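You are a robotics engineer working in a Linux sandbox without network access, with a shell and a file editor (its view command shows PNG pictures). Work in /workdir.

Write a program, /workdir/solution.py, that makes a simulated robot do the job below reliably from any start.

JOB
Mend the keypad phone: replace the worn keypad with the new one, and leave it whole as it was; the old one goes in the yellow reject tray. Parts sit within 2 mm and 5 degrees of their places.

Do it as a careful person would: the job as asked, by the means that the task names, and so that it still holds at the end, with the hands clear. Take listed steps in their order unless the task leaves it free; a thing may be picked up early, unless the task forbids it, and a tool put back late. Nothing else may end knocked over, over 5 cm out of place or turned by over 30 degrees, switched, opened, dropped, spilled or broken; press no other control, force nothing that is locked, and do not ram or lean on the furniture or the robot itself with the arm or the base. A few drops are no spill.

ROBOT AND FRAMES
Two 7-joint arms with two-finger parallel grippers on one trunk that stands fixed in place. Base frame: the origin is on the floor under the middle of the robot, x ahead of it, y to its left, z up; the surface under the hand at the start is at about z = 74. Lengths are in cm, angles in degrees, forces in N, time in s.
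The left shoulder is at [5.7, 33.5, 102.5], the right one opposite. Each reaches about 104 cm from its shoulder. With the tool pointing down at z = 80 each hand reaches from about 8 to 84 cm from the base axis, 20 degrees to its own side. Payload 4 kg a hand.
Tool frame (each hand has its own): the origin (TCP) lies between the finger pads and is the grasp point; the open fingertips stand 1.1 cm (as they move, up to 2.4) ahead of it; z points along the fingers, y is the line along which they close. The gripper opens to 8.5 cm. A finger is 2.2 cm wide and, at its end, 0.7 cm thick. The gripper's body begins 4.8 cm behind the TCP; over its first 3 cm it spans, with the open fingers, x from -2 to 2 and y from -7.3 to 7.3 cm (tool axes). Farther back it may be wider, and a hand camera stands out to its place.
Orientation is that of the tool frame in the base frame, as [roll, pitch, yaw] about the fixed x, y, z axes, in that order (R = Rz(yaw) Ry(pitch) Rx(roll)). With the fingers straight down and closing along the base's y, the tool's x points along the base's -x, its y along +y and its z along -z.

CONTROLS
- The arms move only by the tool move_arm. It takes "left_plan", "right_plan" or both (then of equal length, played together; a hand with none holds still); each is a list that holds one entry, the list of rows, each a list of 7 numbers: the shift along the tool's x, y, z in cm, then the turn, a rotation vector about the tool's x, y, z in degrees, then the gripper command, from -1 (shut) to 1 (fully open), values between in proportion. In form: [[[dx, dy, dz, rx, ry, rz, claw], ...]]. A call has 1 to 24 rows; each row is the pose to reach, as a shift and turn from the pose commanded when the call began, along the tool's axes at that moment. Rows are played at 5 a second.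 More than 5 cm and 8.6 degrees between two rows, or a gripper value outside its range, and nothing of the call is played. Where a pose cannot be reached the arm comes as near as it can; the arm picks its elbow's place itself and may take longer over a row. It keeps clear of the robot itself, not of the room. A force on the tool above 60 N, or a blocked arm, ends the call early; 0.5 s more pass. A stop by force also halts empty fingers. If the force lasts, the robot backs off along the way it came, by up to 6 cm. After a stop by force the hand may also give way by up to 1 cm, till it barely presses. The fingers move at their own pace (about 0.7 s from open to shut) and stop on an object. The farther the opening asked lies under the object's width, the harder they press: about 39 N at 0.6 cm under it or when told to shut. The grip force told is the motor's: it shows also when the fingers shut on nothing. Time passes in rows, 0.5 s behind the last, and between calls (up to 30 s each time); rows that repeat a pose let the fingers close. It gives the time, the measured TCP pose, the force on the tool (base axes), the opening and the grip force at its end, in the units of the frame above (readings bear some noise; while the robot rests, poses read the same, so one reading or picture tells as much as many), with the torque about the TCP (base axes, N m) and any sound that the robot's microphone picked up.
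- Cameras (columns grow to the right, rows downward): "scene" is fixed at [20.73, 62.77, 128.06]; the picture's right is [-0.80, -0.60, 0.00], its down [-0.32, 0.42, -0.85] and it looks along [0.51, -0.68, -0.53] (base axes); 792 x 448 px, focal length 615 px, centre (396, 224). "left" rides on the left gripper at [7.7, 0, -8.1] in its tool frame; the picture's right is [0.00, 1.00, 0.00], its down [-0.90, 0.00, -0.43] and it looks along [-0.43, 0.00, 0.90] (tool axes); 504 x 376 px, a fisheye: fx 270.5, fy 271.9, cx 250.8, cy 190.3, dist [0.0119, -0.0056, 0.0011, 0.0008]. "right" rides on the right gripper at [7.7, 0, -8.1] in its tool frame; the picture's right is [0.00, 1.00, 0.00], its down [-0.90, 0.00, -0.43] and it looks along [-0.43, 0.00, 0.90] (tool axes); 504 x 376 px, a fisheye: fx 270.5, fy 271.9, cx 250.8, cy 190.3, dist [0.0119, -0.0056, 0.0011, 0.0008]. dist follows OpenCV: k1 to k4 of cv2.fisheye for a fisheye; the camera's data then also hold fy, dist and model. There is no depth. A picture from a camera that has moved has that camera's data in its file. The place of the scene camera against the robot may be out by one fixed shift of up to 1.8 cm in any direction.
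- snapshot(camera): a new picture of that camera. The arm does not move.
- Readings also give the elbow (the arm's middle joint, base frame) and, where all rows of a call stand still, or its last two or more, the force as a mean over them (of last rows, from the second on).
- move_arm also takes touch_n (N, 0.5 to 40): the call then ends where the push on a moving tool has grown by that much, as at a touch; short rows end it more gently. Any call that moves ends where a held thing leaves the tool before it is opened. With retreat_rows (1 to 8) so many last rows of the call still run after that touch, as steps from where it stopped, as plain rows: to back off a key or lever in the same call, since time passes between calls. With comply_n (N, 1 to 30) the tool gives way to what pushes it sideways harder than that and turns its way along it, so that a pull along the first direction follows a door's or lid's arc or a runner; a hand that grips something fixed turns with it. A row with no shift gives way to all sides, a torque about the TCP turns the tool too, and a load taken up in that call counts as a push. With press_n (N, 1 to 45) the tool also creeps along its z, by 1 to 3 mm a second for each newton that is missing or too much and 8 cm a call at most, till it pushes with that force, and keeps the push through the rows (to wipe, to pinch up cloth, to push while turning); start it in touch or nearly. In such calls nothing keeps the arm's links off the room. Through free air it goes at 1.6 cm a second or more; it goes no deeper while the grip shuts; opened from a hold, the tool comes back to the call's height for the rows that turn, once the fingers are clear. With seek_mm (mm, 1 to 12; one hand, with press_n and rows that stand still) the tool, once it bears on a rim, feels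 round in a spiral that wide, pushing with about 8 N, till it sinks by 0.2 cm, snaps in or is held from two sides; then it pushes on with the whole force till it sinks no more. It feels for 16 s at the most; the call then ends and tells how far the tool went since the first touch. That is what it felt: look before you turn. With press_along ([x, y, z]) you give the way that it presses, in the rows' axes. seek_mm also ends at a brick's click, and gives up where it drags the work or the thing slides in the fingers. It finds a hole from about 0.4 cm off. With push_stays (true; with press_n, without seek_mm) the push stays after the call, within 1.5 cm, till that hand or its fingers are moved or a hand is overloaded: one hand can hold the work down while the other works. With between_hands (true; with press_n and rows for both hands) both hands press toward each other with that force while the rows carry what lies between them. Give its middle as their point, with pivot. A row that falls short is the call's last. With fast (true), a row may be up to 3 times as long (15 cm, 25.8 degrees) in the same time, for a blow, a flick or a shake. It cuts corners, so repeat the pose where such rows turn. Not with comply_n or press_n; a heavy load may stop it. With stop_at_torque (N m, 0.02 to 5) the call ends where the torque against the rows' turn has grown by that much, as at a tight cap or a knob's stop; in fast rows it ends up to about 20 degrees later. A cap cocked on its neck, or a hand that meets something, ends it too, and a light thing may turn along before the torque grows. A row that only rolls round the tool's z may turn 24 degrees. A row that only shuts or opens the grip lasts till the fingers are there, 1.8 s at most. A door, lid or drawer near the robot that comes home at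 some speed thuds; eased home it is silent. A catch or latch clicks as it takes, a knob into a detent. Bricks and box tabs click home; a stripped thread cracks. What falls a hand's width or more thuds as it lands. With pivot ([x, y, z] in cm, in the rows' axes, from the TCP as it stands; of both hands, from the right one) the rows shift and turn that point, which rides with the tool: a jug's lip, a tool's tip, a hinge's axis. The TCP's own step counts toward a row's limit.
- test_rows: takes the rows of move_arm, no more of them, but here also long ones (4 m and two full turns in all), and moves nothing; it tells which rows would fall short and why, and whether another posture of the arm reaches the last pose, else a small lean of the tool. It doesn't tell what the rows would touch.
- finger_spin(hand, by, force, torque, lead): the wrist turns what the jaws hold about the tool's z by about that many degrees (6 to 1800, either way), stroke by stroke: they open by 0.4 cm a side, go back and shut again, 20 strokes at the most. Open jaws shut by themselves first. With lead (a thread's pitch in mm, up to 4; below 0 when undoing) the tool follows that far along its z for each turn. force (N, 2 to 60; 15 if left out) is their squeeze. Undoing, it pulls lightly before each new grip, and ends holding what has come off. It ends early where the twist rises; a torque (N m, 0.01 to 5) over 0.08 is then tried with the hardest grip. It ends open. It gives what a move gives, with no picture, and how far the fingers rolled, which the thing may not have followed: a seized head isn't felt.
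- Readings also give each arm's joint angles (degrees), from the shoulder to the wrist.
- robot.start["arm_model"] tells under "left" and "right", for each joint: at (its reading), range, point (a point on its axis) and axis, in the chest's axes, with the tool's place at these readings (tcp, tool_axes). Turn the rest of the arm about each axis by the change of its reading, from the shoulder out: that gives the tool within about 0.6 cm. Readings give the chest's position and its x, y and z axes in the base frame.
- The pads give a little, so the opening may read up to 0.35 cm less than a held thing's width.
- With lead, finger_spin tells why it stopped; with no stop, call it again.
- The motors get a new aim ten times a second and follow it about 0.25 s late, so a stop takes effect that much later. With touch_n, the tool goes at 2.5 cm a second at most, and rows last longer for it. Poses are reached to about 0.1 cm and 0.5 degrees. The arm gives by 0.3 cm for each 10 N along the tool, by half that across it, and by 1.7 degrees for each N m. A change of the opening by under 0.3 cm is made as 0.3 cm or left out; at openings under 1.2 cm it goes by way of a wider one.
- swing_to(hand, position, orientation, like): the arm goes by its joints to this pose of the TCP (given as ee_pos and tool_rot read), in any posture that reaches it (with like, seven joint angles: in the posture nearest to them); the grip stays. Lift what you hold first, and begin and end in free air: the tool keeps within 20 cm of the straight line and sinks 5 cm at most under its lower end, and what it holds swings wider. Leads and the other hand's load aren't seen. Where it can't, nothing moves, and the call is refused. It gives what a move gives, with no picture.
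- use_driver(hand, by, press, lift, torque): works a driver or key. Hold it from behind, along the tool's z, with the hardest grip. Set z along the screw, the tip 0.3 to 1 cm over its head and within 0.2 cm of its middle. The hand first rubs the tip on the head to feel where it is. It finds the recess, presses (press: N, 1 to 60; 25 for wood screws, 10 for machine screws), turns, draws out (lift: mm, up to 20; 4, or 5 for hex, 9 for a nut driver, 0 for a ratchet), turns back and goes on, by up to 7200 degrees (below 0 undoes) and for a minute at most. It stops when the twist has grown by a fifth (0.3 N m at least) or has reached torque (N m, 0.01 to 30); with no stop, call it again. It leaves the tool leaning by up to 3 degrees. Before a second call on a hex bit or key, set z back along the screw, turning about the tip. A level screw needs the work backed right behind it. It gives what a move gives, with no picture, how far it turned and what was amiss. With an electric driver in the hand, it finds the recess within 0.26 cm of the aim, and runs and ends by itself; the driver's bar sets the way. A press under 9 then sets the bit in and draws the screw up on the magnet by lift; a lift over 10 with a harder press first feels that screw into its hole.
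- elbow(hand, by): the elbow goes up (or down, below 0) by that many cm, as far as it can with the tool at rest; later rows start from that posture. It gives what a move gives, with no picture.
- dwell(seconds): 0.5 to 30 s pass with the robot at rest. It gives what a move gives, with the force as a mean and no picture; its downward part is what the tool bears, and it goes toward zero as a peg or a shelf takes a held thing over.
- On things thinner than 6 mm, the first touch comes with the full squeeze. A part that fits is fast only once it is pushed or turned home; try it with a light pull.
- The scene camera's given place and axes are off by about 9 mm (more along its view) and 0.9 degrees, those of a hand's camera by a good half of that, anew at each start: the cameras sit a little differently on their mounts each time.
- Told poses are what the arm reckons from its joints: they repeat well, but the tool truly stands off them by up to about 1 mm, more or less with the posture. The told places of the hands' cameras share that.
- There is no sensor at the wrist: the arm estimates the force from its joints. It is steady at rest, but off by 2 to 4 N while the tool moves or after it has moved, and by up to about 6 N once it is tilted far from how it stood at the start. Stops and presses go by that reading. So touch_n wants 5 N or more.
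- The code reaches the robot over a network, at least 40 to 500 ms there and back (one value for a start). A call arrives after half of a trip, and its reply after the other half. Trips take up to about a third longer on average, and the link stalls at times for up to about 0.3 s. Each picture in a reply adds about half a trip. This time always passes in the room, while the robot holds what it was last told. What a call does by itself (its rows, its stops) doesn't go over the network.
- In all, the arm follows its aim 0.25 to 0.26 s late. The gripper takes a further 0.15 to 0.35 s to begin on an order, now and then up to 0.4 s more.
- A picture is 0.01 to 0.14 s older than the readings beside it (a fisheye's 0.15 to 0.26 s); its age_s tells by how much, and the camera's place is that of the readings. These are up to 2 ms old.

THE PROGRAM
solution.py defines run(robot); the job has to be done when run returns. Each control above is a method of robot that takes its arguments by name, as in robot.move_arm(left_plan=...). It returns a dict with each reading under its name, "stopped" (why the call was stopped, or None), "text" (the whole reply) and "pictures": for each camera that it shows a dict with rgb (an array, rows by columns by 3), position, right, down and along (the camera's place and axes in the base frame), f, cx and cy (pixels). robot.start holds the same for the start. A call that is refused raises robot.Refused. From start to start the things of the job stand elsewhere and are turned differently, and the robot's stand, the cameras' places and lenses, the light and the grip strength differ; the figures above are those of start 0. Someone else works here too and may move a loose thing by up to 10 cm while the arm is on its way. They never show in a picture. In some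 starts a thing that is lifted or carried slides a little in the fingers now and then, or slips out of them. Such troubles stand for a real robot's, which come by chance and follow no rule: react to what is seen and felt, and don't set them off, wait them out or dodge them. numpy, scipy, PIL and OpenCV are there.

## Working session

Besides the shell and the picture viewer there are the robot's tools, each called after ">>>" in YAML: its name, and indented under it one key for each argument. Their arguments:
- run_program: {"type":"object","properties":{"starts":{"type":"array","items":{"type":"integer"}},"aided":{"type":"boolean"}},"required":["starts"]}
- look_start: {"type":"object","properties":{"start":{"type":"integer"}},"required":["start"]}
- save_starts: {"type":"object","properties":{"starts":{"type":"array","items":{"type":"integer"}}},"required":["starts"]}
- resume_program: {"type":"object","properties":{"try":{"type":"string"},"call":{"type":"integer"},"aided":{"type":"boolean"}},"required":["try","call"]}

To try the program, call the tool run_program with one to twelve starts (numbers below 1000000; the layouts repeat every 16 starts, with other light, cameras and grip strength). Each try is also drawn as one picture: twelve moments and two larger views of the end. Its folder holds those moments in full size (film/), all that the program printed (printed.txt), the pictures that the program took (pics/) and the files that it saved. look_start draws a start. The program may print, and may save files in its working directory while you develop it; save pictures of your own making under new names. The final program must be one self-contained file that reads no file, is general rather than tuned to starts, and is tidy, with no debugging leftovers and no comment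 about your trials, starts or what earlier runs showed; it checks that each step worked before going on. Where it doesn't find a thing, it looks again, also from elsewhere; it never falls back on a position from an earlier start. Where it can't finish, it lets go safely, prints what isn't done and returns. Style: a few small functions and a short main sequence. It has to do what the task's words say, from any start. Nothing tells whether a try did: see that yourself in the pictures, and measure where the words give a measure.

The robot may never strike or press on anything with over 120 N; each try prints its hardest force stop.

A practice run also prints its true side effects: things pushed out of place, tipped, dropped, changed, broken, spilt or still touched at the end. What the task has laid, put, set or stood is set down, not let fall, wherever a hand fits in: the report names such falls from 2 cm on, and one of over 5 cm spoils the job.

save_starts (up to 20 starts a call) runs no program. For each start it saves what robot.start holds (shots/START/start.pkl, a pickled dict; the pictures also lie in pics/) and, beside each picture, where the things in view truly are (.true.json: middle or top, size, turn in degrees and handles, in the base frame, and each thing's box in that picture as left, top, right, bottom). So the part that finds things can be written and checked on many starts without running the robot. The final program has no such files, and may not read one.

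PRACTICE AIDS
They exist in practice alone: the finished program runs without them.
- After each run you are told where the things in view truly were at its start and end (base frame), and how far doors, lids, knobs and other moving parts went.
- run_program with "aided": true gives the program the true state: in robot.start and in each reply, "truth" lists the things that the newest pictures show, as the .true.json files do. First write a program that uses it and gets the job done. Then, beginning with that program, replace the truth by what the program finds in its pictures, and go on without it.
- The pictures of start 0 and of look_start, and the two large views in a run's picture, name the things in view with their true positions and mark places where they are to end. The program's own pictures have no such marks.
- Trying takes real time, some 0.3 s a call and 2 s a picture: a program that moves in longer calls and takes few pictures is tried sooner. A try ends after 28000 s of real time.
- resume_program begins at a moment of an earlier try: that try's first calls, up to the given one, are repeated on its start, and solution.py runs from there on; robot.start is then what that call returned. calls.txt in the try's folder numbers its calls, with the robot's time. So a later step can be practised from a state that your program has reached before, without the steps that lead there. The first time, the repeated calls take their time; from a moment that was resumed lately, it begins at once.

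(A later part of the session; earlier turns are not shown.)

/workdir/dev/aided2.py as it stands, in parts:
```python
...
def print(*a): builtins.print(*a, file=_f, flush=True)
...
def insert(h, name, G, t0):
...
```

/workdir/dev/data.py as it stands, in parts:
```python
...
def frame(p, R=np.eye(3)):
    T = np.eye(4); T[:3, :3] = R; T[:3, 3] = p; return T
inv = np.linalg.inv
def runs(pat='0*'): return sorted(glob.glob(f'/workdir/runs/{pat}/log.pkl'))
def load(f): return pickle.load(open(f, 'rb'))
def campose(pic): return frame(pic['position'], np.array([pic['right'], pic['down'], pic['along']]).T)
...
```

```bash
cd /workdir && cat dev/aided2.py
```

```text
import numpy as np, cv2, pickle
from scipy.spatial.transform import Rotation as Rot
LOG = []
import builtins
_f = open('log.txt', 'w')
def print(*a): builtins.print(*a, file=_f, flush=True)
def rot(v): return Rot.from_rotvec(v, degrees=True).as_matrix()
def frame(p, R=np.eye(3)):
    T = np.eye(4); T[:3, :3] = R; T[:3, 3] = p; return T
def shifted(T, d):
    T = T.copy(); T[:3, 3] += d; return T
def wrap(a): return (a + 180) % 360 - 180
DOWN = np.diag([-1., 1., -1.])
def tool(yaw, lean=(0, 0)): return rot([lean[0], lean[1], 0]) @ rot([0, 0, yaw]) @ DOWN
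def split(R):
    ax = np.cross([0, 0, -1], R[:, 2]); s = np.linalg.norm(ax)
    lean = ax / max(s, 1e-9) * np.degrees(np.arctan2(s, -R[2, 2]))
    M = rot(-lean) @ R @ DOWN
    return np.degrees(np.arctan2(M[1, 0], M[0, 0])), lean[:2]
def tip(w): return 1.1 + np.sqrt(5.749**2 - (3.7 - (8.5 - w) / 2)**2) - 4.4
class Lost(Exception): pass
class Hand:
    def __init__(s, robot, side):
        s.robot, s.side, s.sign = robot, side, 1 if side == 'left' else -1
        s.last = robot.start; s.opening = 8.5; s.dz = 0
        s.shoulder = np.array(robot.start['chest position']) + robot.start['arm_model'][side]['point'][1]
    def read(s, k): return s.last[s.side + '_' + k]
    def pose(s): return frame(s.read('ee_pos'), Rot.from_euler('xyz', s.read('tool_rot'), degrees=True).as_matrix())
    def stretch(s, T): return np.linalg.norm(T[:3, 3] - 31 * T[:3, 2] - s.shoulder)
    def send(s, rows, **kw):
        s.last = s.robot.move_arm(**{s.side + '_plan': [[[*map(float, r), s.opening / 4.25 - 1] for r in rows]]}, **kw)
        ex = [l for l in s.last['text'].split('\n') if 'heard' in l or 'reach' in l or 'left the tool' in l or 'short' in l]
        if ex: print('   !!', s.last['t'], ex)
        if 'left the tool' in (s.last['stopped'] or ''):
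            print('   at', s.pose()[:3, 3]); raise Lost()
    def move(s, T, step=3.0, **kw):
        while True:
            A = s.pose(); (y0, l0), (y1, l1) = split(A[:3, :3]), split(T[:3, :3])
            y0, y1 = [wrap(y - 130 * s.sign) + 130 * s.sign for y in (y0, y1)]
            n = int(max(1, np.ceil(np.linalg.norm(T[:3, 3] - A[:3, 3]) / step), np.ceil((abs(y1 - y0) + np.linalg.norm(l1 - l0)) / 8)))
            rows = []
            for f in np.arange(1, min(n, 23) + 1) / n:
                R = tool(y0 + f * (y1 - y0), l0 + f * (l1 - l0))
                rows.append([*(A[:3, :3].T @ (T[:3, 3] - A[:3, 3]) * f), *Rot.from_matrix(A[:3, :3].T @ R).as_rotvec(degrees=True)])
            s.send(rows + rows[-1:], **kw)
            if n <= 23 or s.last['stopped']: return
    def swing(s, T):
        yaw = split(T[:3, :3])[0] * s.sign
        try:
            s.last = s.robot.swing_to(hand=s.side, position=T[:3, 3].tolist(), orientation=Rot.from_matrix(T[:3, :3]).as_euler('xyz', degrees=True).tolist(), like=[-10, 30, -45, 80, 20, 80, 145 - yaw])
            print('swing', s.side, s.last['t'], s.read('joint angles'), s.last['stopped'])
        except s.robot.Refused as e:
            print('swing refused', e); s.move(T)
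    def grip(s, w):
        s.opening = w; s.send([[0] * 6] * 3); return s.read('gripper_width')
    def look(s, tag):
        r = s.robot.snapshot(camera=s.side)
        tru = {t['name']: t for t in r['truth']}
        LOG.append(dict(tag=tag, side=s.side, pic=r['pictures'][s.side], tool=s.pose(), w=s.read('gripper_width'), truth=tru, t=s.last['t']))
        return tru
    def fit(s, T):
        yaw, lean = split(T[:3, :3]); d = T[:3, 3] - s.shoulder; ax = np.array([d[1], -d[0]]) / np.hypot(d[0], d[1])
        for a in range(0, 50, 2):
            U = frame(T[:3, 3], tool(yaw, lean + a * ax))
            if s.stretch(U) < 72.3: break
        return U
# name: width, tip height relative to centre, half height, lift
P = {'back shell': (4.8, -0.6, 0.8), 'slim battery': (3.4, -0.17, 0.28), 'circuit board': (4.0, -0.34, 0.4), 'worn keypad': (4.0, -0.02, 0.4), 'new keypad': (4.0, -0.04, 0.4)}
def grasp_pose(h, name, t):
    w, dz, _ = P[name]
    R = tool(t['yaw'] + 90 + 90 * h.sign, (h.lean, 0))
    return frame(np.array(t['centre']) + [0, 0, dz + h.dz + 1.1 * abs(np.sin(np.radians(h.lean)))] - R[:, 2] * tip(w), R)
def short(t): return t and (t['centre'], t['yaw'], t['tilt'])
def pick(h, name, t):
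    for k in range(4):
        G = grasp_pose(h, name, t)
        h.opening = 8.5
        h.move(h.fit(frame([*h.pose()[:2, 3], max(83, h.pose()[2, 3])], h.pose()[:3, :3])))
        h.move(h.fit(frame([*G[:2, 3], 83], G[:3, :3])))
        h.move(h.fit(shifted(G, [0, 0, 3])))
        t2 = h.look('over ' + name).get(name)
        if t2 is None: print('not seen', name); raise RuntimeError
        if np.linalg.norm(np.subtract(t2['centre'], t['centre'])) > 0.3: print('   MOVED', name, short(t), short(t2)); t = t2; continue
        t = t2
        if t['tilt'] > 4: print('TILTED', name, short(t)); raise RuntimeError
        G = grasp_pose(h, name, t)
        h.opening = P[name][0] + 0.8
        h.move(shifted(G, [0, 0, 1.2])); h.move(G, step=0.3, touch_n=8)
        h.look('at ' + name); w = h.grip(P[name][0] - 1.0)
        t2 = h.look('gripped ' + name).get(name)
        G = h.pose()
        print('pick', name, 't', h.last['t'], 'w', w, h.read('finger_force'), short(t2), G[:3, 3], 'stretch %.1f' % h.stretch(G))
        if abs(w - P[name][0]) > 0.3: h.grip(7); t = t2; continue
        h.off = G[:3, 3] - t['centre']
        h.move(shifted(G, [0, 0, 1.5]), step=0.3); report(h, name, 'lifted')
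        h.move(frame([*G[:2, 3], max(G[2, 3] + 1.5, 79.3 + P[name][2] + h.off[2])], G[:3, :3]), step=1)
        return G, t
def report(h, name, tag):
    t = h.look(tag + ' ' + name).get(name)
    print('   inhand', tag, name, h.last['t'], (h.pose()[:3, 3] - t['centre'] - h.off).round(2), t['yaw'], t['tilt'], h.read('gripper_width'))
    return t
def park(h, name, xy, floor=74.0):
    A = h.pose(); R = tool(90 * h.sign, (h.lean, 0))
    h.move(frame([*xy, A[2, 3]], R))
    z = floor + P[name][2] + h.off[2]
    h.move(frame([*xy, z + 0.8], R)); report(h, name, 'park')
    h.move(frame([*xy, z - 0.4], R), step=0.1, touch_n=6)
    h.grip(P[name][0] + 1.2); h.move(shifted(h.pose(), [0, 0, 3]))
    return h.look('parked ' + name)[name]
def insert(h, name, G, t0):
    A = h.pose(); up = 1.3 if 'shell' in name else 1.0
    h.move(frame([*G[:2, 3], A[2, 3]], G[:3, :3])); h.move(shifted(G, [0, 0, up + 0.3]))
    t = report(h, name, 'seat')
    c = h.pose()[:3, 3] - t['centre'] + t0['centre']
    G = frame(c if np.linalg.norm(c - G[:3, 3]) > 0.13 else G[:3, 3], G[:3, :3])
    for k, (dx, dy) in enumerate([(0, 0), (0, .06), (0, -.06), (.06, 0), (-.06, 0), (.06, .06), (-.06, .06), (.06, -.06), (-.06, -.06), (0, .12), (0, -.12)]):
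        h.move(shifted(G, [dx, dy, up])); h.move(shifted(G, [dx, dy, up - 0.2]))
        h.move(shifted(G, [dx, dy, -0.25]), step=0.08, touch_n=6)
        e = h.pose()[:3, 3] - G[:3, 3]
        print('   try', name, (dx, dy), e.round(2), h.read('ft_force'))
        if e[2] < (0.22 if 'shell' in name else 0.09) or k == 4: break
    h.look('seated ' + name)
    h.grip(P[name][0] + 1.0); h.move(h.fit(shifted(h.pose(), [0, 0, 3])))
    h.opening = 8.5; h.grip(8.5)
    print('placed', name, short(h.look('placed ' + name).get(name)))
def carry(h, name, t, then):
    first = None
    for k in range(3):
        try:
            first = first or (grasp_pose(h, name, t), t)
            G, t1 = pick(h, name, t)
            if k == 0: first = G, t1
            return first, then()
        except Lost:
            h.opening = 8.5; h.move(h.fit(frame([*h.pose()[:2, 3], 88], h.pose()[:3, :3])))
            t = h.look('lost ' + name).get(name); print('   LOST', name, h.last['t'], short(t))
            if name == 'worn keypad' and t and t['centre'][1] < -10 + first[0][1, 3] and t['centre'][2] > 75.3: return first, None
def job(robot):
    tru = {t['name']: t for t in robot.start['truth']}
    L, R = Hand(robot, 'left'), Hand(robot, 'right')
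    c = np.array(tru['back shell']['centre'])
    h, o = (L, R) if c[1] > 0 else (R, L)
    o.swing(frame([42, 42 * o.sign, 102], tool(0))); o.lean = 0
    for a in range(0, 14, 2):
        h.lean = -a * h.sign
        if h.stretch(frame(c + [0, 2.9 * (h.sign < 0), 5], tool(90 * h.sign, (h.lean, 0)))) < 72.0: break
    print('phone', c, h.side, 'lean', h.lean)
    h.swing(h.fit(frame(c + [-2, 0, 18], tool(0)))); tru.update(h.look('overview'))
    for yaw, d in ((0, [-1, 0, 5]), (45, [-3, 0, 9]), (135, [-2, 2, 6]), (90, [0, 0, 5])):
        h.move(h.fit(frame(c + d, tool(yaw * h.sign)))); tru.update(h.look('calib'))
    h.grip(0); h.move(h.fit(frame(c + [0, 0, 3.8], tool(90 * h.sign, (h.lean, 0))))); h.move(shifted(h.pose(), [0, 0, -1]), step=0.08, touch_n=6)
    h.dz = h.pose()[2, 3] + 0.05 - 80.82 - 1.1 * abs(np.sin(np.radians(h.lean))); print('touch', h.pose()[:3, 3], h.read('ft_force'), h.dz); h.look('touch')
    seats, parked = {}, {}
    where = {'back shell': (0, 0, 77.6), 'slim battery': (0, 1.4, 77.9), 'circuit board': (0, 0, 77.6), 'worn keypad': (0, 2.9, 76.8)}
    at = lambda n: dict(centre=[c[0], c[1] + where[n][1], where[n][2]], yaw=-90, tilt=0)
    for name, dy in (('back shell', 13), ('slim battery', -11), ('circuit board', 0)):
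        seats[name], parked[name] = carry(h, name, at(name), lambda: park(h, name, c[:2] + [-14, dy * h.sign]))
    def to_tray():
        t = np.array(tru['yellow reject tray']['centre'])
        A = h.pose(); T = h.fit(frame([t[0], t[1], 82], A[:3, :3]))
        R_ = T[:3, :3]; p = t - R_ @ A[:3, :3].T @ -h.off
        print('tray lean', split(R_))
        h.move(frame([*p[:2], 82], R_)); report(h, 'worn keypad', 'tray')
        h.move(frame([*p[:2], 77], R_), step=0.2, touch_n=6); h.look('in tray')
        h.grip(4.5); h.move(shifted(h.pose(), -5 * R_[:, 2]), step=1)
        t = h.look('left tray'); print('   tray', short(t.get('yellow reject tray')), short(t.get('worn keypad')))
    seats['new keypad'], _ = carry(h, 'worn keypad', at('worn keypad'), to_tray)
    parked['new keypad'] = t = tru['new keypad']
    if h.stretch(shifted(grasp_pose(h, 'new keypad', t), [0, 0, 3])) > 72.5:
        h.move(frame([50, 35 * h.sign, 95], tool(90 * h.sign)))
        _, parked['new keypad'] = carry(o, 'new keypad', t, lambda: park(o, 'new keypad', c[:2] + [-14, 20]))
        o.move(frame([42, 42 * o.sign, 102], tool(0)))
    for name in ('new keypad', 'circuit board', 'slim battery', 'back shell'):
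        carry(h, name, parked[name], lambda: insert(h, name, *seats[name]))
    h.grip(0); h.move(frame(c + [0, 0, 3.8], tool(90 * h.sign, (h.lean, 0)))); h.move(shifted(h.pose(), [0, 0, -1]), step=0.08, touch_n=6)
    print('touch', h.pose()[:3, 3]); h.send([[0] * 6] * 8, press_n=28); print('pressed', h.pose()[:3, 3], h.read('ft_force'))
    h.move(h.fit(shifted(h.pose(), [0, 0, 5]))); h.grip(8.5); h.move(h.fit(frame(c + [0, 0, 6], tool(90 * h.sign)))); h.look('end')
def run(robot):
    try: job(robot)
    except Exception as e:
        print('EXC', repr(e))
    pickle.dump(LOG, open('log.pkl', 'wb'))
```

```bash
cd /workdir && cat dev/data.py dev/show.py dev/mont.py && cat dev/bundle.py && cat dev/ev5b.py
```

```text
import pickle, glob, numpy as np, cv2
from scipy.spatial.transform import Rotation as Rot
def rot(v): return Rot.from_rotvec(v, degrees=True).as_matrix()
def frame(p, R=np.eye(3)):
    T = np.eye(4); T[:3, :3] = R; T[:3, 3] = p; return T
inv = np.linalg.inv
def runs(pat='0*'): return sorted(glob.glob(f'/workdir/runs/{pat}/log.pkl'))
def load(f): return pickle.load(open(f, 'rb'))
def campose(pic): return frame(pic['position'], np.array([pic['right'], pic['down'], pic['along']]).T)
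def project(pic, C, P):
    q = (P - C[:3, 3]) @ C[:3, :3]
    r = np.hypot(q[..., 0], q[..., 1]) + 1e-9; th = np.arctan2(r, q[..., 2]); k = pic['dist']
    d = th * (1 + th**2 * (k[0] + th**2 * (k[1] + th**2 * (k[2] + th**2 * k[3]))))
    return np.stack([pic['f'] * d * q[..., 0] / r + pic['cx'], pic['fy'] * d * q[..., 1] / r + pic['cy']], -1)
def truepose(t):  # part frame: +x towards the base's -y end (ring / camera end)
    return frame(t['centre'], rot([0, 0, t['yaw']]))
def ortho(pic, C, T, z, hx, hy, ppc):
    xs = np.arange(-hx, hx, 1 / ppc); ys = np.arange(hy, -hy, -1 / ppc)
    X, Y = np.meshgrid(xs, ys); P = np.stack([X, Y, np.full_like(X, z)], -1) @ T[:3, :3].T + T[:3, 3]
    uv = project(pic, C, P).astype(np.float32)
    return cv2.remap(pic['rgb'], uv[..., 0], uv[..., 1], cv2.INTER_CUBIC)
def grid(im, hx, hy, ppc):
    im = im.copy()
    for x in range(-int(hx), int(hx) + 1):
        for y in range(-int(hy), int(hy) + 1):
            cv2.drawMarker(im, (int((x + hx) * ppc), int((hy - y) * ppc)), (255, 0, 255), cv2.MARKER_CROSS, 11 if x == y == 0 else 5, 1)
    return im
def save(name, im): cv2.imwrite(f'/workdir/v/{name}.png', im[:, :, ::-1])
from vis import *
def draw(view, model, T, scale=3, box=None, reach=2):
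    im = cv2.resize(view.p['rgb'], None, fx=scale, fy=scale, interpolation=cv2.INTER_CUBIC)
    f = view.edges(model, T, reach); uv = view.project(f[4], T); r = np.abs(np.sum((uv - f[0]) * f[1], 1))
    for p, g, e in zip(uv, f[2], r):
        cv2.circle(im, tuple(int(v) for v in ((p + .5) * scale - .5) * 16), 20, (0, 255, 255) if g and e < .6 else (255, 0, 255) if g else (255, 128, 0), -1, cv2.LINE_AA, 4)
    if box: 
        c = np.clip(((uv.min(0) + uv.max(0)) / 2 * scale).astype(int) - np.array(box) // 2, 0, np.array(im.shape[1::-1]) - box)
        im = im[c[1]:c[1] + box[1], c[0]:c[0] + box[0]]
    return im
def mont(ims, cols):
    ims = list(ims)
    while len(ims) % cols: ims.append(0 * ims[0])
    return np.vstack([np.hstack(ims[k:k + cols]) for k in range(0, len(ims), cols)])
import sys,cv2,numpy as np
out,cols,scale=sys.argv[1],int(sys.argv[2]),float(sys.argv[3])
ims=[]
for f in sys.argv[4:]:
    im=cv2.imread(f); im=cv2.resize(im,None,fx=scale,fy=scale,interpolation=cv2.INTER_CUBIC if scale>1 else cv2.INTER_AREA)
    cv2.putText(im,f.split('/')[-1][:-4],(5,18),0,0.6,(255,0,255),2); ims.append(im)
h=max(i.shape[0] for i in ims);w=max(i.shape[1] for i in ims)
ims=[cv2.copyMakeBorder(i,0,h-i.shape[0],0,w-i.shape[1],cv2.BORDER_CONSTANT) for i in ims]
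while len(ims)%cols: ims.append(np.zeros_like(ims[0]))
cv2.imwrite(out,np.vstack([np.hstack(ims[k:k+cols]) for k in range(0,len(ims),cols)]))
from show import *
import data, pickle, sys, os
np.set_printoptions(precision=3, suppress=True, linewidth=200)
SEAT = {'back shell': (0,0,0), 'circuit board': (0,0,0), 'slim battery': (-1.4,0,.3), 'worn keypad': (-2.9,0,-.8), 'phone vice': (0,0,0)}
shapes = {k: [list(s) for s in v] for k, v in SHAPES.items()}
MO = {k: Model([tuple(s) for s in v]) for k, v in shapes.items()}
R = []
def grab(L):
    obs, poses = [], {}
    c = data.truepose(L[0]['truth']['back shell']); stage = 0; touched = set(); held = None; epi = {}
    order = ['back shell', 'slim battery', 'circuit board', 'worn keypad']
    for e in L:
        tag = e['tag']; v = View(e['pic'], None); v.image = None
        if tag.startswith('gripped'): held = tag[8:]; touched.add(held); epi[held] = epi.get(held, 0) + 1
        if tag.startswith(('parked', 'placed', 'left tray', 'lost')): held = None
        vk = ('vice', sum(epi.values()))
        top = next((n for n in order if n not in touched), None)
        if held is None and 'phone vice' in e['truth'] and norm(e['tool'][:2,3]-c[:2,3]) < 6 and top and tag != 'touch':
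            poses.setdefault(vk, c.copy()); obs.append((e, 'phone vice', vk, np.eye(4))); obs.append((e, top, vk, pose(SEAT[top])))
        for n in ('back shell', 'slim battery', 'circuit board', 'new keypad'):
            t = e['truth'].get(n)
            if t and n != held and t['centre'][2] < 76 and t['tilt'] == 0 and norm(data.campose(e['pic'])[:2,3]-t['centre'][:2]) < 16:
                k = (n, epi.get(n, 0), tuple(np.round(t['centre'][:2]))); poses.setdefault(k, data.truepose(t)); obs.append((e, n, k, np.eye(4)))
    return obs, poses
for f in data.runs('01[569]*'):
    L = data.load(f)
    if len(L) < 30: continue
    obs, poses = grab(L)
    # first guess of the mount
    e = [x for x in L if x['tag'] == 'over back shell'][0]; v = View(e['pic'], e['tool'] @ MOUNT); T0 = data.truepose(e['truth']['back shell'])
    T, q = max((refine(v, MO['back shell'], nudged(T0, [dx, dy, 0, 0, 0, 0]), (10, 6, 4, 3, 2), np.array([.01,.01,.01,30,30,1])) for dx in (-.6, -.3, 0, .3, .6) for dy in (-.4, 0, .4)), key=lambda r: r[1])
    M = inv(e['tool']) @ pose(T0[:3, 3] - T[:3, 3]) @ v.camera
    R.append(dict(f=f, obs=obs, poses=poses, z0={k: T[2, 3] for k, T in poses.items()}, M=M, side=e['side']))
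idx = {}; N = 0
for n, v in shapes.items():
    for k in range(len(v)): idx[n, k] = N; N += 6
NS = N
for r in R:
    r['i'] = N; N += 6; r['pi'] = {}
    for k in r['poses']: r['pi'][k] = N; N += 4
for it, reach in enumerate((6, 6, 4, 4, 3, 3, 2, 2, 2, 2)):
    H = np.zeros((N, N)); g = np.zeros(N); tot = []; stats = {}
    MO = {k: Model([tuple(s) for s in v]) for k, v in shapes.items()}
    for r in R:
        for e, n, key, off in r['obs']:
            v = View(e['pic'], e['tool'] @ r['M']); T = r['poses'][key] @ off; m = MO[n]
            uv, nn, good, inside, P = v.edges(m, T, reach)
            res = np.sum((v.project(P, T) - uv) * nn, 1)
            if inside.mean() < .6 or (it > 4 and (good & (np.abs(res) < 1)).sum() < .45 * inside.sum()): continue
            G = np.stack([np.sum((v.project(P + 1e-3 * a, T) - v.project(P, T)) * nn, 1) for a in np.eye(3)], 1) / 1e-3
            CT = inv(v.camera) @ T; q = apply(CT, P); Gc = G @ CT[:3, :3].T
            Pp = apply(off, P); own = m.owner[:, 0].astype(int); S = np.array([s[1:7] for s in shapes[n]])[own]
            ns = len(shapes[n]); J = np.zeros((len(P), 10 + 6 * ns))
            J[:, :3] = -Gc; J[:, 3:6] = -np.radians(np.cross(q, Gc)); J[:, 6:9] = G; J[:, 9] = np.radians(np.cross(Pp, G)[:, 2])
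            Js = np.c_[G[:, :2], G[:, :2] * (P[:, :2] - S[:, :2]) / S[:, 2:4], G[:, 2], -G[:, 2] * (P[:, 2] < m.points[:, 2])]
            for j in range(6): J[np.arange(len(P)), 10 + 6 * own + j] = Js[:, j]
            w = good / (1 + (res / (reach / 5)) ** 2)
            I = np.r_[r['i']:r['i'] + 6, r['pi'][key]:r['pi'][key] + 4, idx[n, 0]:idx[n, 0] + 6 * ns]
            H[np.ix_(I, I)] += J.T @ (w[:, None] * J); g[I] += J.T @ (w * res); tot.append(np.median(np.abs(res[good])))
        for k, T in r['poses'].items():
            i = r['pi'][k]; H[i:i + 4, i:i + 4] += np.eye(4); wz = 1e6 if k == ('vice', 0) else 3e3 if k[0] == 'vice' else 10
            H[i + 2, i + 2] += wz; g[i + 2] += wz * (T[2, 3] - r['z0'][k])
        H[r['i']:r['i'] + 6, r['i']:r['i'] + 6] += np.eye(6)
    d = np.full(NS, 300. if it > 1 else 1e8)
    for i in (idx['phone vice', 0], idx['phone vice', 0] + 1, idx['back shell', 3] + 4, idx['new keypad', 0], idx['new keypad', 0] + 1, idx['new keypad', 0] + 4): d[i] = 1e10
    d[idx['phone vice', 0]] = 300 if it > 1 else 1e8; d[idx['back shell', 0]] = 1e10
    H[:NS, :NS] += np.diag(d)
    x = -np.linalg.solve(H, g)
    for (n, k), i in idx.items():
        for j in range(6): shapes[n][k][1 + j] += x[i + j]
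    for r in R:
        r['M'] = nudged(r['M'], x[r['i']:r['i'] + 6])
        for k in r['poses']: p = x[r['pi'][k]:r['pi'][k] + 4]; r['poses'][k] = nudged(r['poses'][k], [*p[:3], 0, 0, p[3]])
    print(it, len(tot), np.mean(tot), np.median(tot), flush=True)
for n, v in shapes.items():
    print(n)
    for s in v: print('  ', s[0], np.array(s[1:7]))
for r in R:
    D = inv(MOUNT) @ r['M']; print(r['f'].split('/')[-2], r['side'], (r['M'] - MOUNT)[:3, 3], Rotation.from_matrix(D[:3, :3]).as_rotvec(degrees=True), r['poses']['vice', 0][:2, 3], '%.2f' % np.degrees(np.arctan2(r['poses']['vice', 0][0, 0], -r['poses']['vice', 0][1, 0])))
for n in ('back shell', 'slim battery', 'circuit board', 'new keypad'):
    z = [T[2, 3] for r in R for k, T in r['poses'].items() if k[0] == n and abs(r['z0'][k] - np.median([z for q in R for j, z in q['z0'].items() if j[0] == n])) < .05]; print(n, np.median(z), np.std(z))
pickle.dump(dict(shapes=shapes, M={r['f']: r['M'] for r in R}), open('bundle.pkl', 'wb'))
import pickle, numpy as np
np.set_printoptions(precision=2, suppress=True, linewidth=200)
rec = pickle.load(open('ev5_0.pkl', 'rb')) + pickle.load(open('ev5_1.pkl', 'rb'))
G = {}
for r in rec: G.setdefault((r['f'], r['i'], r['n']), []).append(r)
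for n in sorted({r['n'] for r in rec}):
    t = np.array([[b['q'], b['col'], b['like']] for k, g in G.items() if k[2] == n and any(r['ok'] for r in g) for b in [max((r for r in g if r['ok']), key=lambda r: r['q'])]])
    print(n, len(t), 'true q', np.percentile(t[:, 0], [0, 10, 50]), 'col', np.percentile(t[:, 1], [50, 90, 100]), 'like', np.percentile(t[:, 2], [0, 10, 50]))
    print('   missed', [(k[0][14:25], g[0]['tag']) for k, g in G.items() if k[2] == n and g[0]['own'] and not any(r['ok'] for r in g)])
    F = sorted([r for r in rec if r['n'] == n and not r['ok']], key=lambda r: -r['q'] * (r['col'] < 20))[:5]
    print('   false', [(round(float(r['q']), 2), round(float(r['col'])), round(float(r['like']), 2), round(float(r['d']), 1)) for r in F])
```

View /workdir/start0/pics/000_scene.png

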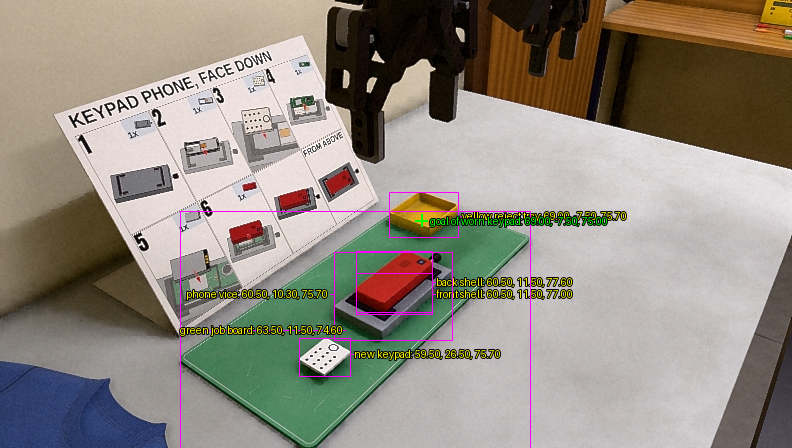

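```bash
cd /workdir && ls runs | tail -20; cat runs/019*/log.txt | head -120; cat dev/ev5.py dev/ev6.py
```

```text
016_start4
016_start5
016_start6
016_start7
016_start8
016_start9
017_start8
018_start8
019_start10
019_start12
019_start13
019_start14
019_start15
019_start16
019_start17
019_start22
019_start3
019_start7
019_start8
019_start9
swing right 3.4 [-66.1, 47.4, -100.5, 98.4, 46.2, 91.8, 142.9] None
phone [65.5  1.5 77.6] left lean 0
swing left 6.2 [20.0, 57.1, -32.3, 36.1, 26.6, 91.1, 141.6] None
touch [65.52  1.5  80.84] [-0.6, -0.1, 2.9] 0.07000000000000739
pick back shell t 32.3 w 4.81 29.1 ([65.5, 1.5, 77.6], -90.0, 0) [65.46  1.49 79.23] stretch 68.1
   !! 34.5 ['heard: pop']
   inhand lifted back shell 34.5 [0.01 0.04 0.03] -90.0 0 4.81
   inhand park back shell 39.3 [-0.03  0.05 -0.04] -90.0 0 4.81
pick slim battery t 56.9 w 3.4 30.5 ([65.5, 2.9, 77.9], -90.0, 0) [65.45  2.89 80.2 ] stretch 67.4
   inhand lifted slim battery 59.1 [ 0.03 -0.04  0.04] -90.0 0 3.4
   inhand park slim battery 64.0 [ 0.02 -0.03  0.07] -90.0 0 3.4
pick circuit board t 80.3 w 4.0 29.6 ([65.5, 1.5, 77.6], -90.0, 0) [65.52  1.48 79.56] stretch 68.0
   inhand lifted circuit board 82.6 [ 0.01 -0.07  0.02] -90.0 0 4.0
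   inhand park circuit board 87.1 [-0.06 -0.06 -0.  ] -90.0 0 4.0
pick worn keypad t 103.4 w 3.84 32.1 ([65.5, 4.4, 76.8], -90.0, 0) [65.5   4.42 79.15] stretch 66.6
   inhand lifted worn keypad 105.5 [-0.04  0.01 -0.07] -90.0 0 3.84
tray lean (np.float64(90.1), array([-15.99706504, -20.80289857]))
   inhand tray worn keypad 109.6 [-0.8   0.53 -0.26] -93.0 26 3.84
   tray ([73.5, -17.4, 75.7], -90.0, 0) ([73.7, -17.6, 75.4], -91.0, 0)
pick new keypad t 130.8 w 3.84 31.4 ([64.5, 16.5, 75.7], -90.0, 0) [64.49 16.5  78.04] stretch 61.2
   inhand lifted new keypad 132.9 [-0.09 -0.01 -0.03] -90.0 0 3.84
   inhand seat new keypad 137.7 [ 0.04 -0.01  0.01] -90.0 1 3.84
   try new keypad (0, 0) [0.02 0.   0.08] [-0.9, 1.4, 7.3]
placed new keypad ([65.5, 4.5, 76.8], -90.0, 0)
pick circuit board t 159.0 w 4.0 28.1 ([51.7, 1.5, 74.4], -91.0, 0) [51.64  1.49 76.42] stretch 56.1
   inhand lifted circuit board 161.1 [-0.01  0.04  0.06] -91.0 0 4.0
   inhand seat circuit board 166.0 [-0.05  0.02 -0.02] -90.0 1 4.0
   try circuit board (0, 0) [-0.06 -0.04  0.07] [-0.3, -0.2, 0.8]
placed circuit board ([65.5, 1.5, 77.6], -90.0, 0)
pick slim battery t 187.7 w 3.4 29.3 ([51.5, -9.4, 74.3], -90.0, 0) [51.47 -9.38 76.52] stretch 62.9
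   inhand lifted slim battery 189.9 [ 0.01  0.05 -0.01] -90.0 0 3.4
   inhand seat slim battery 195.2 [-0.01 -0.02 -0.04] -91.0 1 3.4
   try slim battery (0, 0) [-0.02 -0.01 -0.09] [-0.5, -0.5, 3.0]
placed slim battery ([65.5, 2.9, 77.9], -90.0, 0)
pick back shell t 217.2 w 4.81 29.0 ([51.7, 14.5, 74.8], -90.0, 0) [51.61 14.53 76.38] stretch 49.6
   inhand lifted back shell 219.3 [-0.03 -0.02  0.05] -90.0 0 4.81
   inhand seat back shell 224.6 [-0.01 -0.07 -0.01] -90.0 0 4.81
   try back shell (0, 0) [ 0.03 -0.01  0.11] [0.1, 0.8, 6.3]
placed back shell ([65.5, 1.5, 77.7], -90.0, 0)
touch [65.48  1.58 80.96]
   !! 245.4 ['heard: snap']
pressed [65.48  1.58 80.8 ] [-10.1, 7.2, 27.5]
swing right 3.8 [-65.8, 47.1, -100.0, 98.2, 46.1, 91.9, 143.3] None
phone [65.5  1.5 77.6] left lean 0
swing left 10.4 [20.4, 57.1, -30.9, 35.8, 25.5, 91.2, 142.0] None
touch [65.52  1.45 80.83] [0.1, 1.0, -0.8] 0.060000000000002274
pick back shell t 37.7 w 4.8 25.4 ([65.5, 1.5, 77.6], -90.0, 0) [65.53  1.53 79.23] stretch 67.3
   !! 39.8 ['heard: pop']
   inhand lifted back shell 39.8 [ 0.04 -0.01  0.01] -90.0 0 4.8
   inhand park back shell 44.6 [-0.04 -0.04  0.04] -90.0 0 4.8
pick slim battery t 61.3 w 3.4 26.3 ([65.5, 2.9, 77.9], -90.0, 0) [65.5   2.88 80.18] stretch 66.7
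   inhand lifted slim battery 63.4 [-0.02 -0.08  0.  ] -90.0 0 3.4
   inhand park slim battery 68.2 [-0.04  0.   -0.05] -91.0 1 3.4
pick circuit board t 84.6 w 3.89 22.9 ([65.5, 1.5, 77.6], -90.0, 0) [65.51  1.42 79.72] stretch 67.3
   inhand lifted circuit board 86.7 [ 0.04 -0.06  0.06] -90.0 0 3.89
   inhand park circuit board 91.1 [ 0.04 -0.06 -0.04] -90.0 0 3.89
pick worn keypad t 106.8 w 3.84 24.9 ([65.5, 4.4, 76.8], -90.0, 0) [65.54  4.43 79.17] stretch 66.0
   inhand lifted worn keypad 108.9 [-0.04  0.01 -0.07] -90.0 0 3.84
tray lean (np.float64(90.09973819994762), array([-14.58222603, -19.18842062]))
   inhand tray worn keypad 112.8 [-0.78  0.56 -0.26] -92.0 24 3.84
   tray ([73.6, -17.4, 75.7], -89.0, 0) ([73.8, -17.6, 75.4], -90.0, 0)
pick new keypad t 134.1 w 3.89 23.1 ([64.5, 16.5, 75.7], -90.0, 0) [64.55 16.49 78.04] stretch 60.7
   inhand lifted new keypad 136.2 [-0.1  -0.07  0.09] -90.0 0 3.89
   inhand seat new keypad 141.0 [ 0.03 -0.01  0.01] -90.0 1 3.89
   try new keypad (0, 0) [ 0.   -0.05  0.06] [-0.4, 0.9, 1.5]
placed new keypad ([65.5, 4.4, 76.8], -90.0, 0)
pick circuit board t 162.0 w 4.0 24.9 ([51.6, 1.6, 74.4], -90.0, 0) [51.63  1.54 76.4 ] stretch 54.9
   inhand lifted circuit board 164.1 [ 0.01 -0.06  0.03] -90.0 0 4.0
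   inhand seat circuit board 168.9 [-0.01 -0.01  0.01] -90.0 1 4.0
   try circuit board (0, 0) [-0.05  0.03 -0.1 ] [1.6, -1.0, 0.2]
placed circuit board ([65.5, 1.5, 77.6], -90.0, 0)
pick slim battery t 189.9 w 3.4 26.3 ([51.5, -9.6, 74.3], -90.0, 0) [51.47 -9.53 76.47] stretch 62.0
   inhand lifted slim battery 192.0 [0.02 0.13 0.03] -90.0 0 3.4
   inhand seat slim battery 197.2 [-0.02  0.08 -0.05] -90.0 1 3.4
   try slim battery (0, 0) [ 0.02 -0.05  0.03] [-0.5, 3.0, 3.1]
placed slim battery ([65.4, 2.9, 77.9], -90.0, 0)
pick back shell t 219.2 w 4.8 25.9 ([51.5, 14.5, 74.8], -89.0, 0) [51.5  14.52 76.4 ] stretch 48.9
   inhand lifted back shell 221.4 [ 0.05 -0.01 -0.04] -89.0 0 4.8
   inhand seat back shell 226.6 [0.03 0.   0.03] -91.0 0 4.8
   try back shell (0, 0) [-0.03  0.    0.66] [1.8, 1.5, -1.3]
   try back shell (0, 0.06) [0.01 0.01 0.65] [-0.2, 2.3, -0.7]
   try back shell (0, -0.06) [ 0.03 -0.08  0.66] [-1.8, 1.5, 0.0]
   try back shell (0.06, 0) [0.1  0.   0.68] [0.0, 0.4, -1.6]
   try back shell (-0.06, 0) [-0.02  0.03  0.54] [2.5, 1.1, -1.2]
placed back shell ([65.5, 1.5, 77.7], -90.0, 0)
touch [65.56  1.46 80.91]
   !! 266.9 ['heard: snap']
pressed [65.59  1.47 80.74] [-11.3, 7.7, 27.5]
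swing left 4.2 [-65.9, 47.1, -100.1, 98.3, 46.3, 91.8, 143.0] None
phone [70.5 -3.5 77.6] right lean 6
swing right 7.5 [17.7, 61.3, -37.6, 27.9, 33.2, 91.9, 145.7] None
touch [70.49 -3.43 80.89] [-0.3, 1.3, -0.1] 0.005018690405585724
pick back shell t 39.0 w 4.8 33.5 ([70.5, -3.5, 77.6], -90.0, 0) [70.51 -3.78 79.21] stretch 70.3
   !! 41.7 ['heard: pop']
   inhand lifted back shell 41.7 [0.01 0.05 0.04] -90.0 0 4.8
   inhand park back shell 47.5 [-0.06  0.05  0.01] -90.0 0 4.8
pick slim battery t 67.1 w 3.41 32.1 ([70.5, -2.1, 77.9], -90.0, 0) [70.53 -2.32 80.19] stretch 70.8
   inhand lifted slim battery 69.7 [-0.02 -0.01  0.07] -90.0 0 3.41
   inhand park slim battery 75.2 [-0.02 -0.01  0.11] -90.0 3 3.41
pick circuit board t 95.1 w 4.0 33.8 ([70.5, -3.5, 77.6], -90.0, 0) [70.46 -3.71 79.62] stretch 70.2
   inhand lifted circuit board 97.8 [ 0.06  0.   -0.09] -90.0 0 4.0
   inhand park circuit board 103.1 [ 0.06 -0.03 -0.07] -90.0 0 4.0
pick worn keypad t 122.8 w 3.85 36.2 ([70.5, -0.6, 76.8], -90.0, 0) [70.53 -0.84 79.22] stretch 71.4
   inhand lifted worn keypad 125.4 [-0.01 -0.02 -0.02] -90.0 0 3.85
tray lean (np.float64(-90.00000000000001), array([ 6.59619237, -3.95531979]))
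   inhand tray worn keypad 130.1 [-0.21 -0.08 -0.03] -90.0 4 3.85
   tray ([79.0, -22.5, 75.7], -90.0, 0) ([79.1, -22.5, 75.4], -90.0, 0)
pick new keypad t 159.2 w 3.85 36.2 ([69.5, 11.5, 75.7], -90.0, 0) [69.51 11.53 77.96] stretch 67.4
   inhand lifted new keypad 161.8 [ 0.   -0.08  0.04] -90.0 0 3.85
   inhand park new keypad 167.5 [ 0.03 -0.06  0.02] -90.0 0 3.85
pick new keypad t 195.2 w 3.85 36.0 ([56.5, 16.5, 74.4], -90.0, 0) [56.48 16.29 76.73] stretch 68.9
   inhand lifted new keypad 197.8 [0.06 0.02 0.05] -90.0 0 3.85
   inhand seat new keypad 204.1 [ 0.01 -0.07  0.01] -90.0 0 3.85
   try new keypad (0, 0) [-0.02  0.02 -0.02] [-1.1, 0.5, 2.4]
placed new keypad ([70.5, -0.6, 76.8], -90.0, 0)
pick circuit board t 230.3 w 4.0 31.9 ([56.6, -3.2, 74.4], -90.0, 0) [56.61 -3.44 76.53] stretch 57.7
   inhand lifted circuit board 232.9 [-0.02  0.    0.06] -90.0 0 4.0
   inhand seat circuit board 238.6 [-0.03  0.01  0.  ] -90.0 0 4.0
   try circuit board (0, 0) [0.06 0.01 0.13] [-0.3, -0.8, 4.6]
   try circuit board (0, 0.06) [-0.01  0.05  0.13] [1.1, -0.2, 0.7]
from show import *
import data, pickle, time, sys
cv2.setNumThreads(1)
np.set_printoptions(precision=2, suppress=True, linewidth=200)
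MO = {k: Model(v) for k, v in SHAPES.items()}
B = pickle.load(open('bundle.pkl', 'rb')); rng = np.random.default_rng(int(sys.argv[1])); rec = []; t0 = time.time()
fs = list(B['M'])[int(sys.argv[1])::2]
for f in fs:
    M = B['M'][f]; L = data.load(f); c = data.truepose(L[0]['truth']['back shell']); seen = {}
    for i, e in enumerate(L):
        kind, _, n = e['tag'].partition(' ')
        jobs = []
        if e['side'] != L[0]['side']: continue
        if e['tag'] in ('over slim battery', 'placed back shell') and rng.random() < .3: jobs.append('phone vice')
        if kind in ('over', 'parked', 'lost') and n in e['truth'] and rng.random() < .45: jobs.append(n)
        if kind == 'overview': jobs += ['back shell', 'new keypad', 'yellow reject tray', 'phone vice']
        if e['tag'] == 'left tray': jobs += ['worn keypad', 'yellow reject tray']
        if kind in ('over', 'placed') and rng.random() < .2: jobs.append(rng.choice(list(MO)))
        v = View(e['pic'], e['tool'], M, e['w'])
        for n in jobs:
            t = e['truth'].get(n); T0 = c if n == 'phone vice' else data.truepose(t) if t else None
            mid = (v.camera[:2, 3] + e['tool'][:2, 3]) / 2 if kind != 'overview' or T0 is None else T0[:2, 3] + rng.uniform(-6, 6, 2)
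            planes = [pose([*mid, z], rot([0, 0, rng.uniform(0, 360)])) for z in ((74.6, 76.2, 77.8) if n in SEAT else (77.6,) if 'vice' in n else (75.7,))]
            for q, col, like, sc, T in find(v, MO[n], planes, 12, range(0, 360, 6), FREE if n in SEAT else LEVEL + [0, 0, 300 * ('tray' in n), 0, 0, 0]):
                d = norm(T[:3, 3] - T0[:3, 3]) if T0 is not None else 99
                ok = d < 1 and (n not in SEAT or T[:3, 0] @ T0[:3, 0] > .99)
                rec.append(dict(f=f, i=i, tag=e['tag'], n=n, q=q, col=col, like=like, sc=sc, ok=ok, d=d, T=T, own=n in e['tag'] or kind in ('overview', 'left')))
pickle.dump(rec, open(f'ev5_{sys.argv[1]}.pkl', 'wb')); print(time.time() - t0, len(rec) / 6)
from show import *
import data, pickle
np.set_printoptions(precision=3, suppress=True, linewidth=200)
MO = {k: Model(v) for k, v in SHAPES.items()}
B = pickle.load(open('bundle.pkl', 'rb'))
for f, M in B['M'].items():
    if '019' not in f: continue
    L = data.load(f); row = []
    for e in L:
        kind, _, n = e['tag'].partition(' ')
        if 'keypad' not in n or n not in e['truth'] or e['side'] != L[0]['side']: continue
        if kind == 'at': A, q = refine(View(e['pic'], e['tool'], M, e['w']), MO[n], data.truepose(e['truth'][n]), (6, 4, 3, 2, 2), LEVEL)
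        if kind == 'gripped':
            ss = np.arange(.94, .985, .0025); fits = [refine(View(e['pic'], e['tool'], np.diag([1, 1 / s, 1, 1]) @ M, e['w']), MO[n], A, (4, 3, 2, 2)) for s in ss]
            z = np.array([T[2, 3] - A[2, 3] for T, q in fits]); p = np.array([T[2, 0] for T, q in fits])
            row.append('%s w/4 %.4f s(z) %.4f s(pitch) %.4f' % (n[:3], e['w'] / 4, ss[np.abs(z).argmin()], ss[np.abs(p).argmin()]))
    print(f[14:25], L[0]['side'][0], ' | '.join(row))
```

```bash
cd /workdir/dev && cat > /tmp/c1.py <<'E'
import sys; sys.path.insert(0,'/workdir/dev')
import data, numpy as np, pickle, glob
np.set_printoptions(precision=2, suppress=True, linewidth=200)
for f in data.runs('01[569]*'):
    L = data.load(f)
    s = {(tuple(e['truth'][n]['centre']), e['truth'][n]['yaw']) for e in L for n in ('phone vice',) if n in e['truth']}
    s2 = {(tuple(e['truth'][n]['centre']), e['truth'][n]['yaw']) for e in L for n in ('front shell',) if n in e['truth']}
    tl = [(e['tag'], n, t['tilt']) for e in L for n, t in e['truth'].items() if e['tag'].startswith(('lost','over')) and t.get('tilt',0) > 3 and n in e['tag']]
    print(f[14:26], len(L), s, len(s2), tl)
for k in (0,3,7,12):
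    s = pickle.load(open(f'/workdir/shots/{k}/start.pkl','rb'))
    for side in ('left','right'):
        T = data.frame(s[side+'_ee_pos'], data.Rot.from_euler('xyz', s[side+'_tool_rot'], degrees=True).as_matrix())
        M = np.linalg.inv(T) @ data.campose(s['pictures'][side]); print(k, side, M[:3,3], M[:3,2], list(s['pictures'][side].keys()) if k==0 else '')
E
python3 /tmp/c1.py; tail -5 ../runs/019_start9/calls.txt | cut -c1-300; ls ../runs/019_start9
```

```text
015_start0/l 44 {((60.5, 10.3, 75.7), -90.0)} 1 []
015_start1/l 48 {((70.5, -4.7, 75.7), -90.0)} 1 []
016_start10/ 29 {((65.5, 0.3, 75.7), -90.0)} 1 []
016_start11/ 48 {((70.5, 5.3, 75.7), -90.0)} 1 []
016_start2/l 46 {((60.5, -4.7, 75.7), -90.0)} 1 []
016_start3/l 14 {((60.5, 10.3, 75.7), -90.0)} 1 []
016_start4/l 45 {((60.5, -4.7, 75.7), -90.0)} 1 []
016_start5/l 46 {((60.5, 5.3, 75.7), -90.0)} 1 []
016_start6/l 22 {((60.5, -9.7, 75.7), -90.0)} 1 [('lost worn keypad', 'worn keypad', 63), ('over worn keypad', 'worn keypad', 63)]
016_start7/l 31 {((65.5, 5.3, 75.7), -90.0)} 1 []
016_start8/l 26 {((65.5, -9.7, 75.7), -90.0)} 1 []
016_start9/l 26 {((65.5, 5.3, 75.7), -90.0)} 1 []
019_start10/ 60 {((65.5, 0.3, 75.7), -90.0)} 1 []
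019_start12/ 60 {((65.5, 0.3, 75.7), -90.0)} 1 []
019_start13/ 66 {((70.5, -4.7, 75.7), -90.0)} 1 []
019_start14/ 60 {((65.5, 0.3, 75.7), -90.0)} 1 []
019_start15/ 66 {((70.5, 10.3, 75.7), -90.0)} 1 []
019_start16/ 60 {((60.5, 10.3, 75.7), -90.0)} 1 []
019_start17/ 66 {((70.5, -4.7, 75.7), -90.0)} 1 []
019_start22/ 65 {((60.5, -9.7, 75.7), -90.0)} 1 []
019_start3/l 60 {((60.5, 10.3, 75.7), -90.0)} 1 []
019_start7/l 60 {((65.5, 5.3, 75.7), -90.0)} 1 []
019_start8/l 65 {((65.5, -9.7, 75.7), -90.0)} 1 []
019_start9/l 60 {((65.5, 5.3, 75.7), -90.0)} 1 []
0 left [ 7.58 -0.02 -8.02] [-0.43 -0.    0.9 ] ['position', 'right', 'down', 'along', 'f', 'cx', 'cy', 'fy', 'dist', 'model', 'age_s', 'rgb']
0 right [ 7.73  0.18 -8.08] [-0.43 -0.    0.9 ] ['position', 'right', 'down', 'along', 'f', 'cx', 'cy', 'fy', 'dist', 'model', 'age_s', 'rgb']
3 left [ 7.67  0.06 -8.06] [-0.43 -0.    0.9 ] 
3 right [ 7.8   0.03 -8.1 ] [-0.43 -0.    0.9 ] 
7 left [ 7.61 -0.04 -8.04] [-0.43 -0.    0.9 ] 
7 right [ 7.66  0.13 -8.09] [-0.43 -0.    0.9 ] 
12 left [ 7.79  0.01 -8.04] [-0.43  0.    0.9 ] 
12 right [ 7.76 -0.13 -8.11] [-0.43  0.    0.9 ] 
190 233.1 s move_arm
191 234.2 s move_arm
192 236.4 s move_arm
193 237.4 s move_arm
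194 237.5 s snapshot
calls.txt
film
film.png
log.pkl
log.txt
pics
printed.txt
solution.py
```

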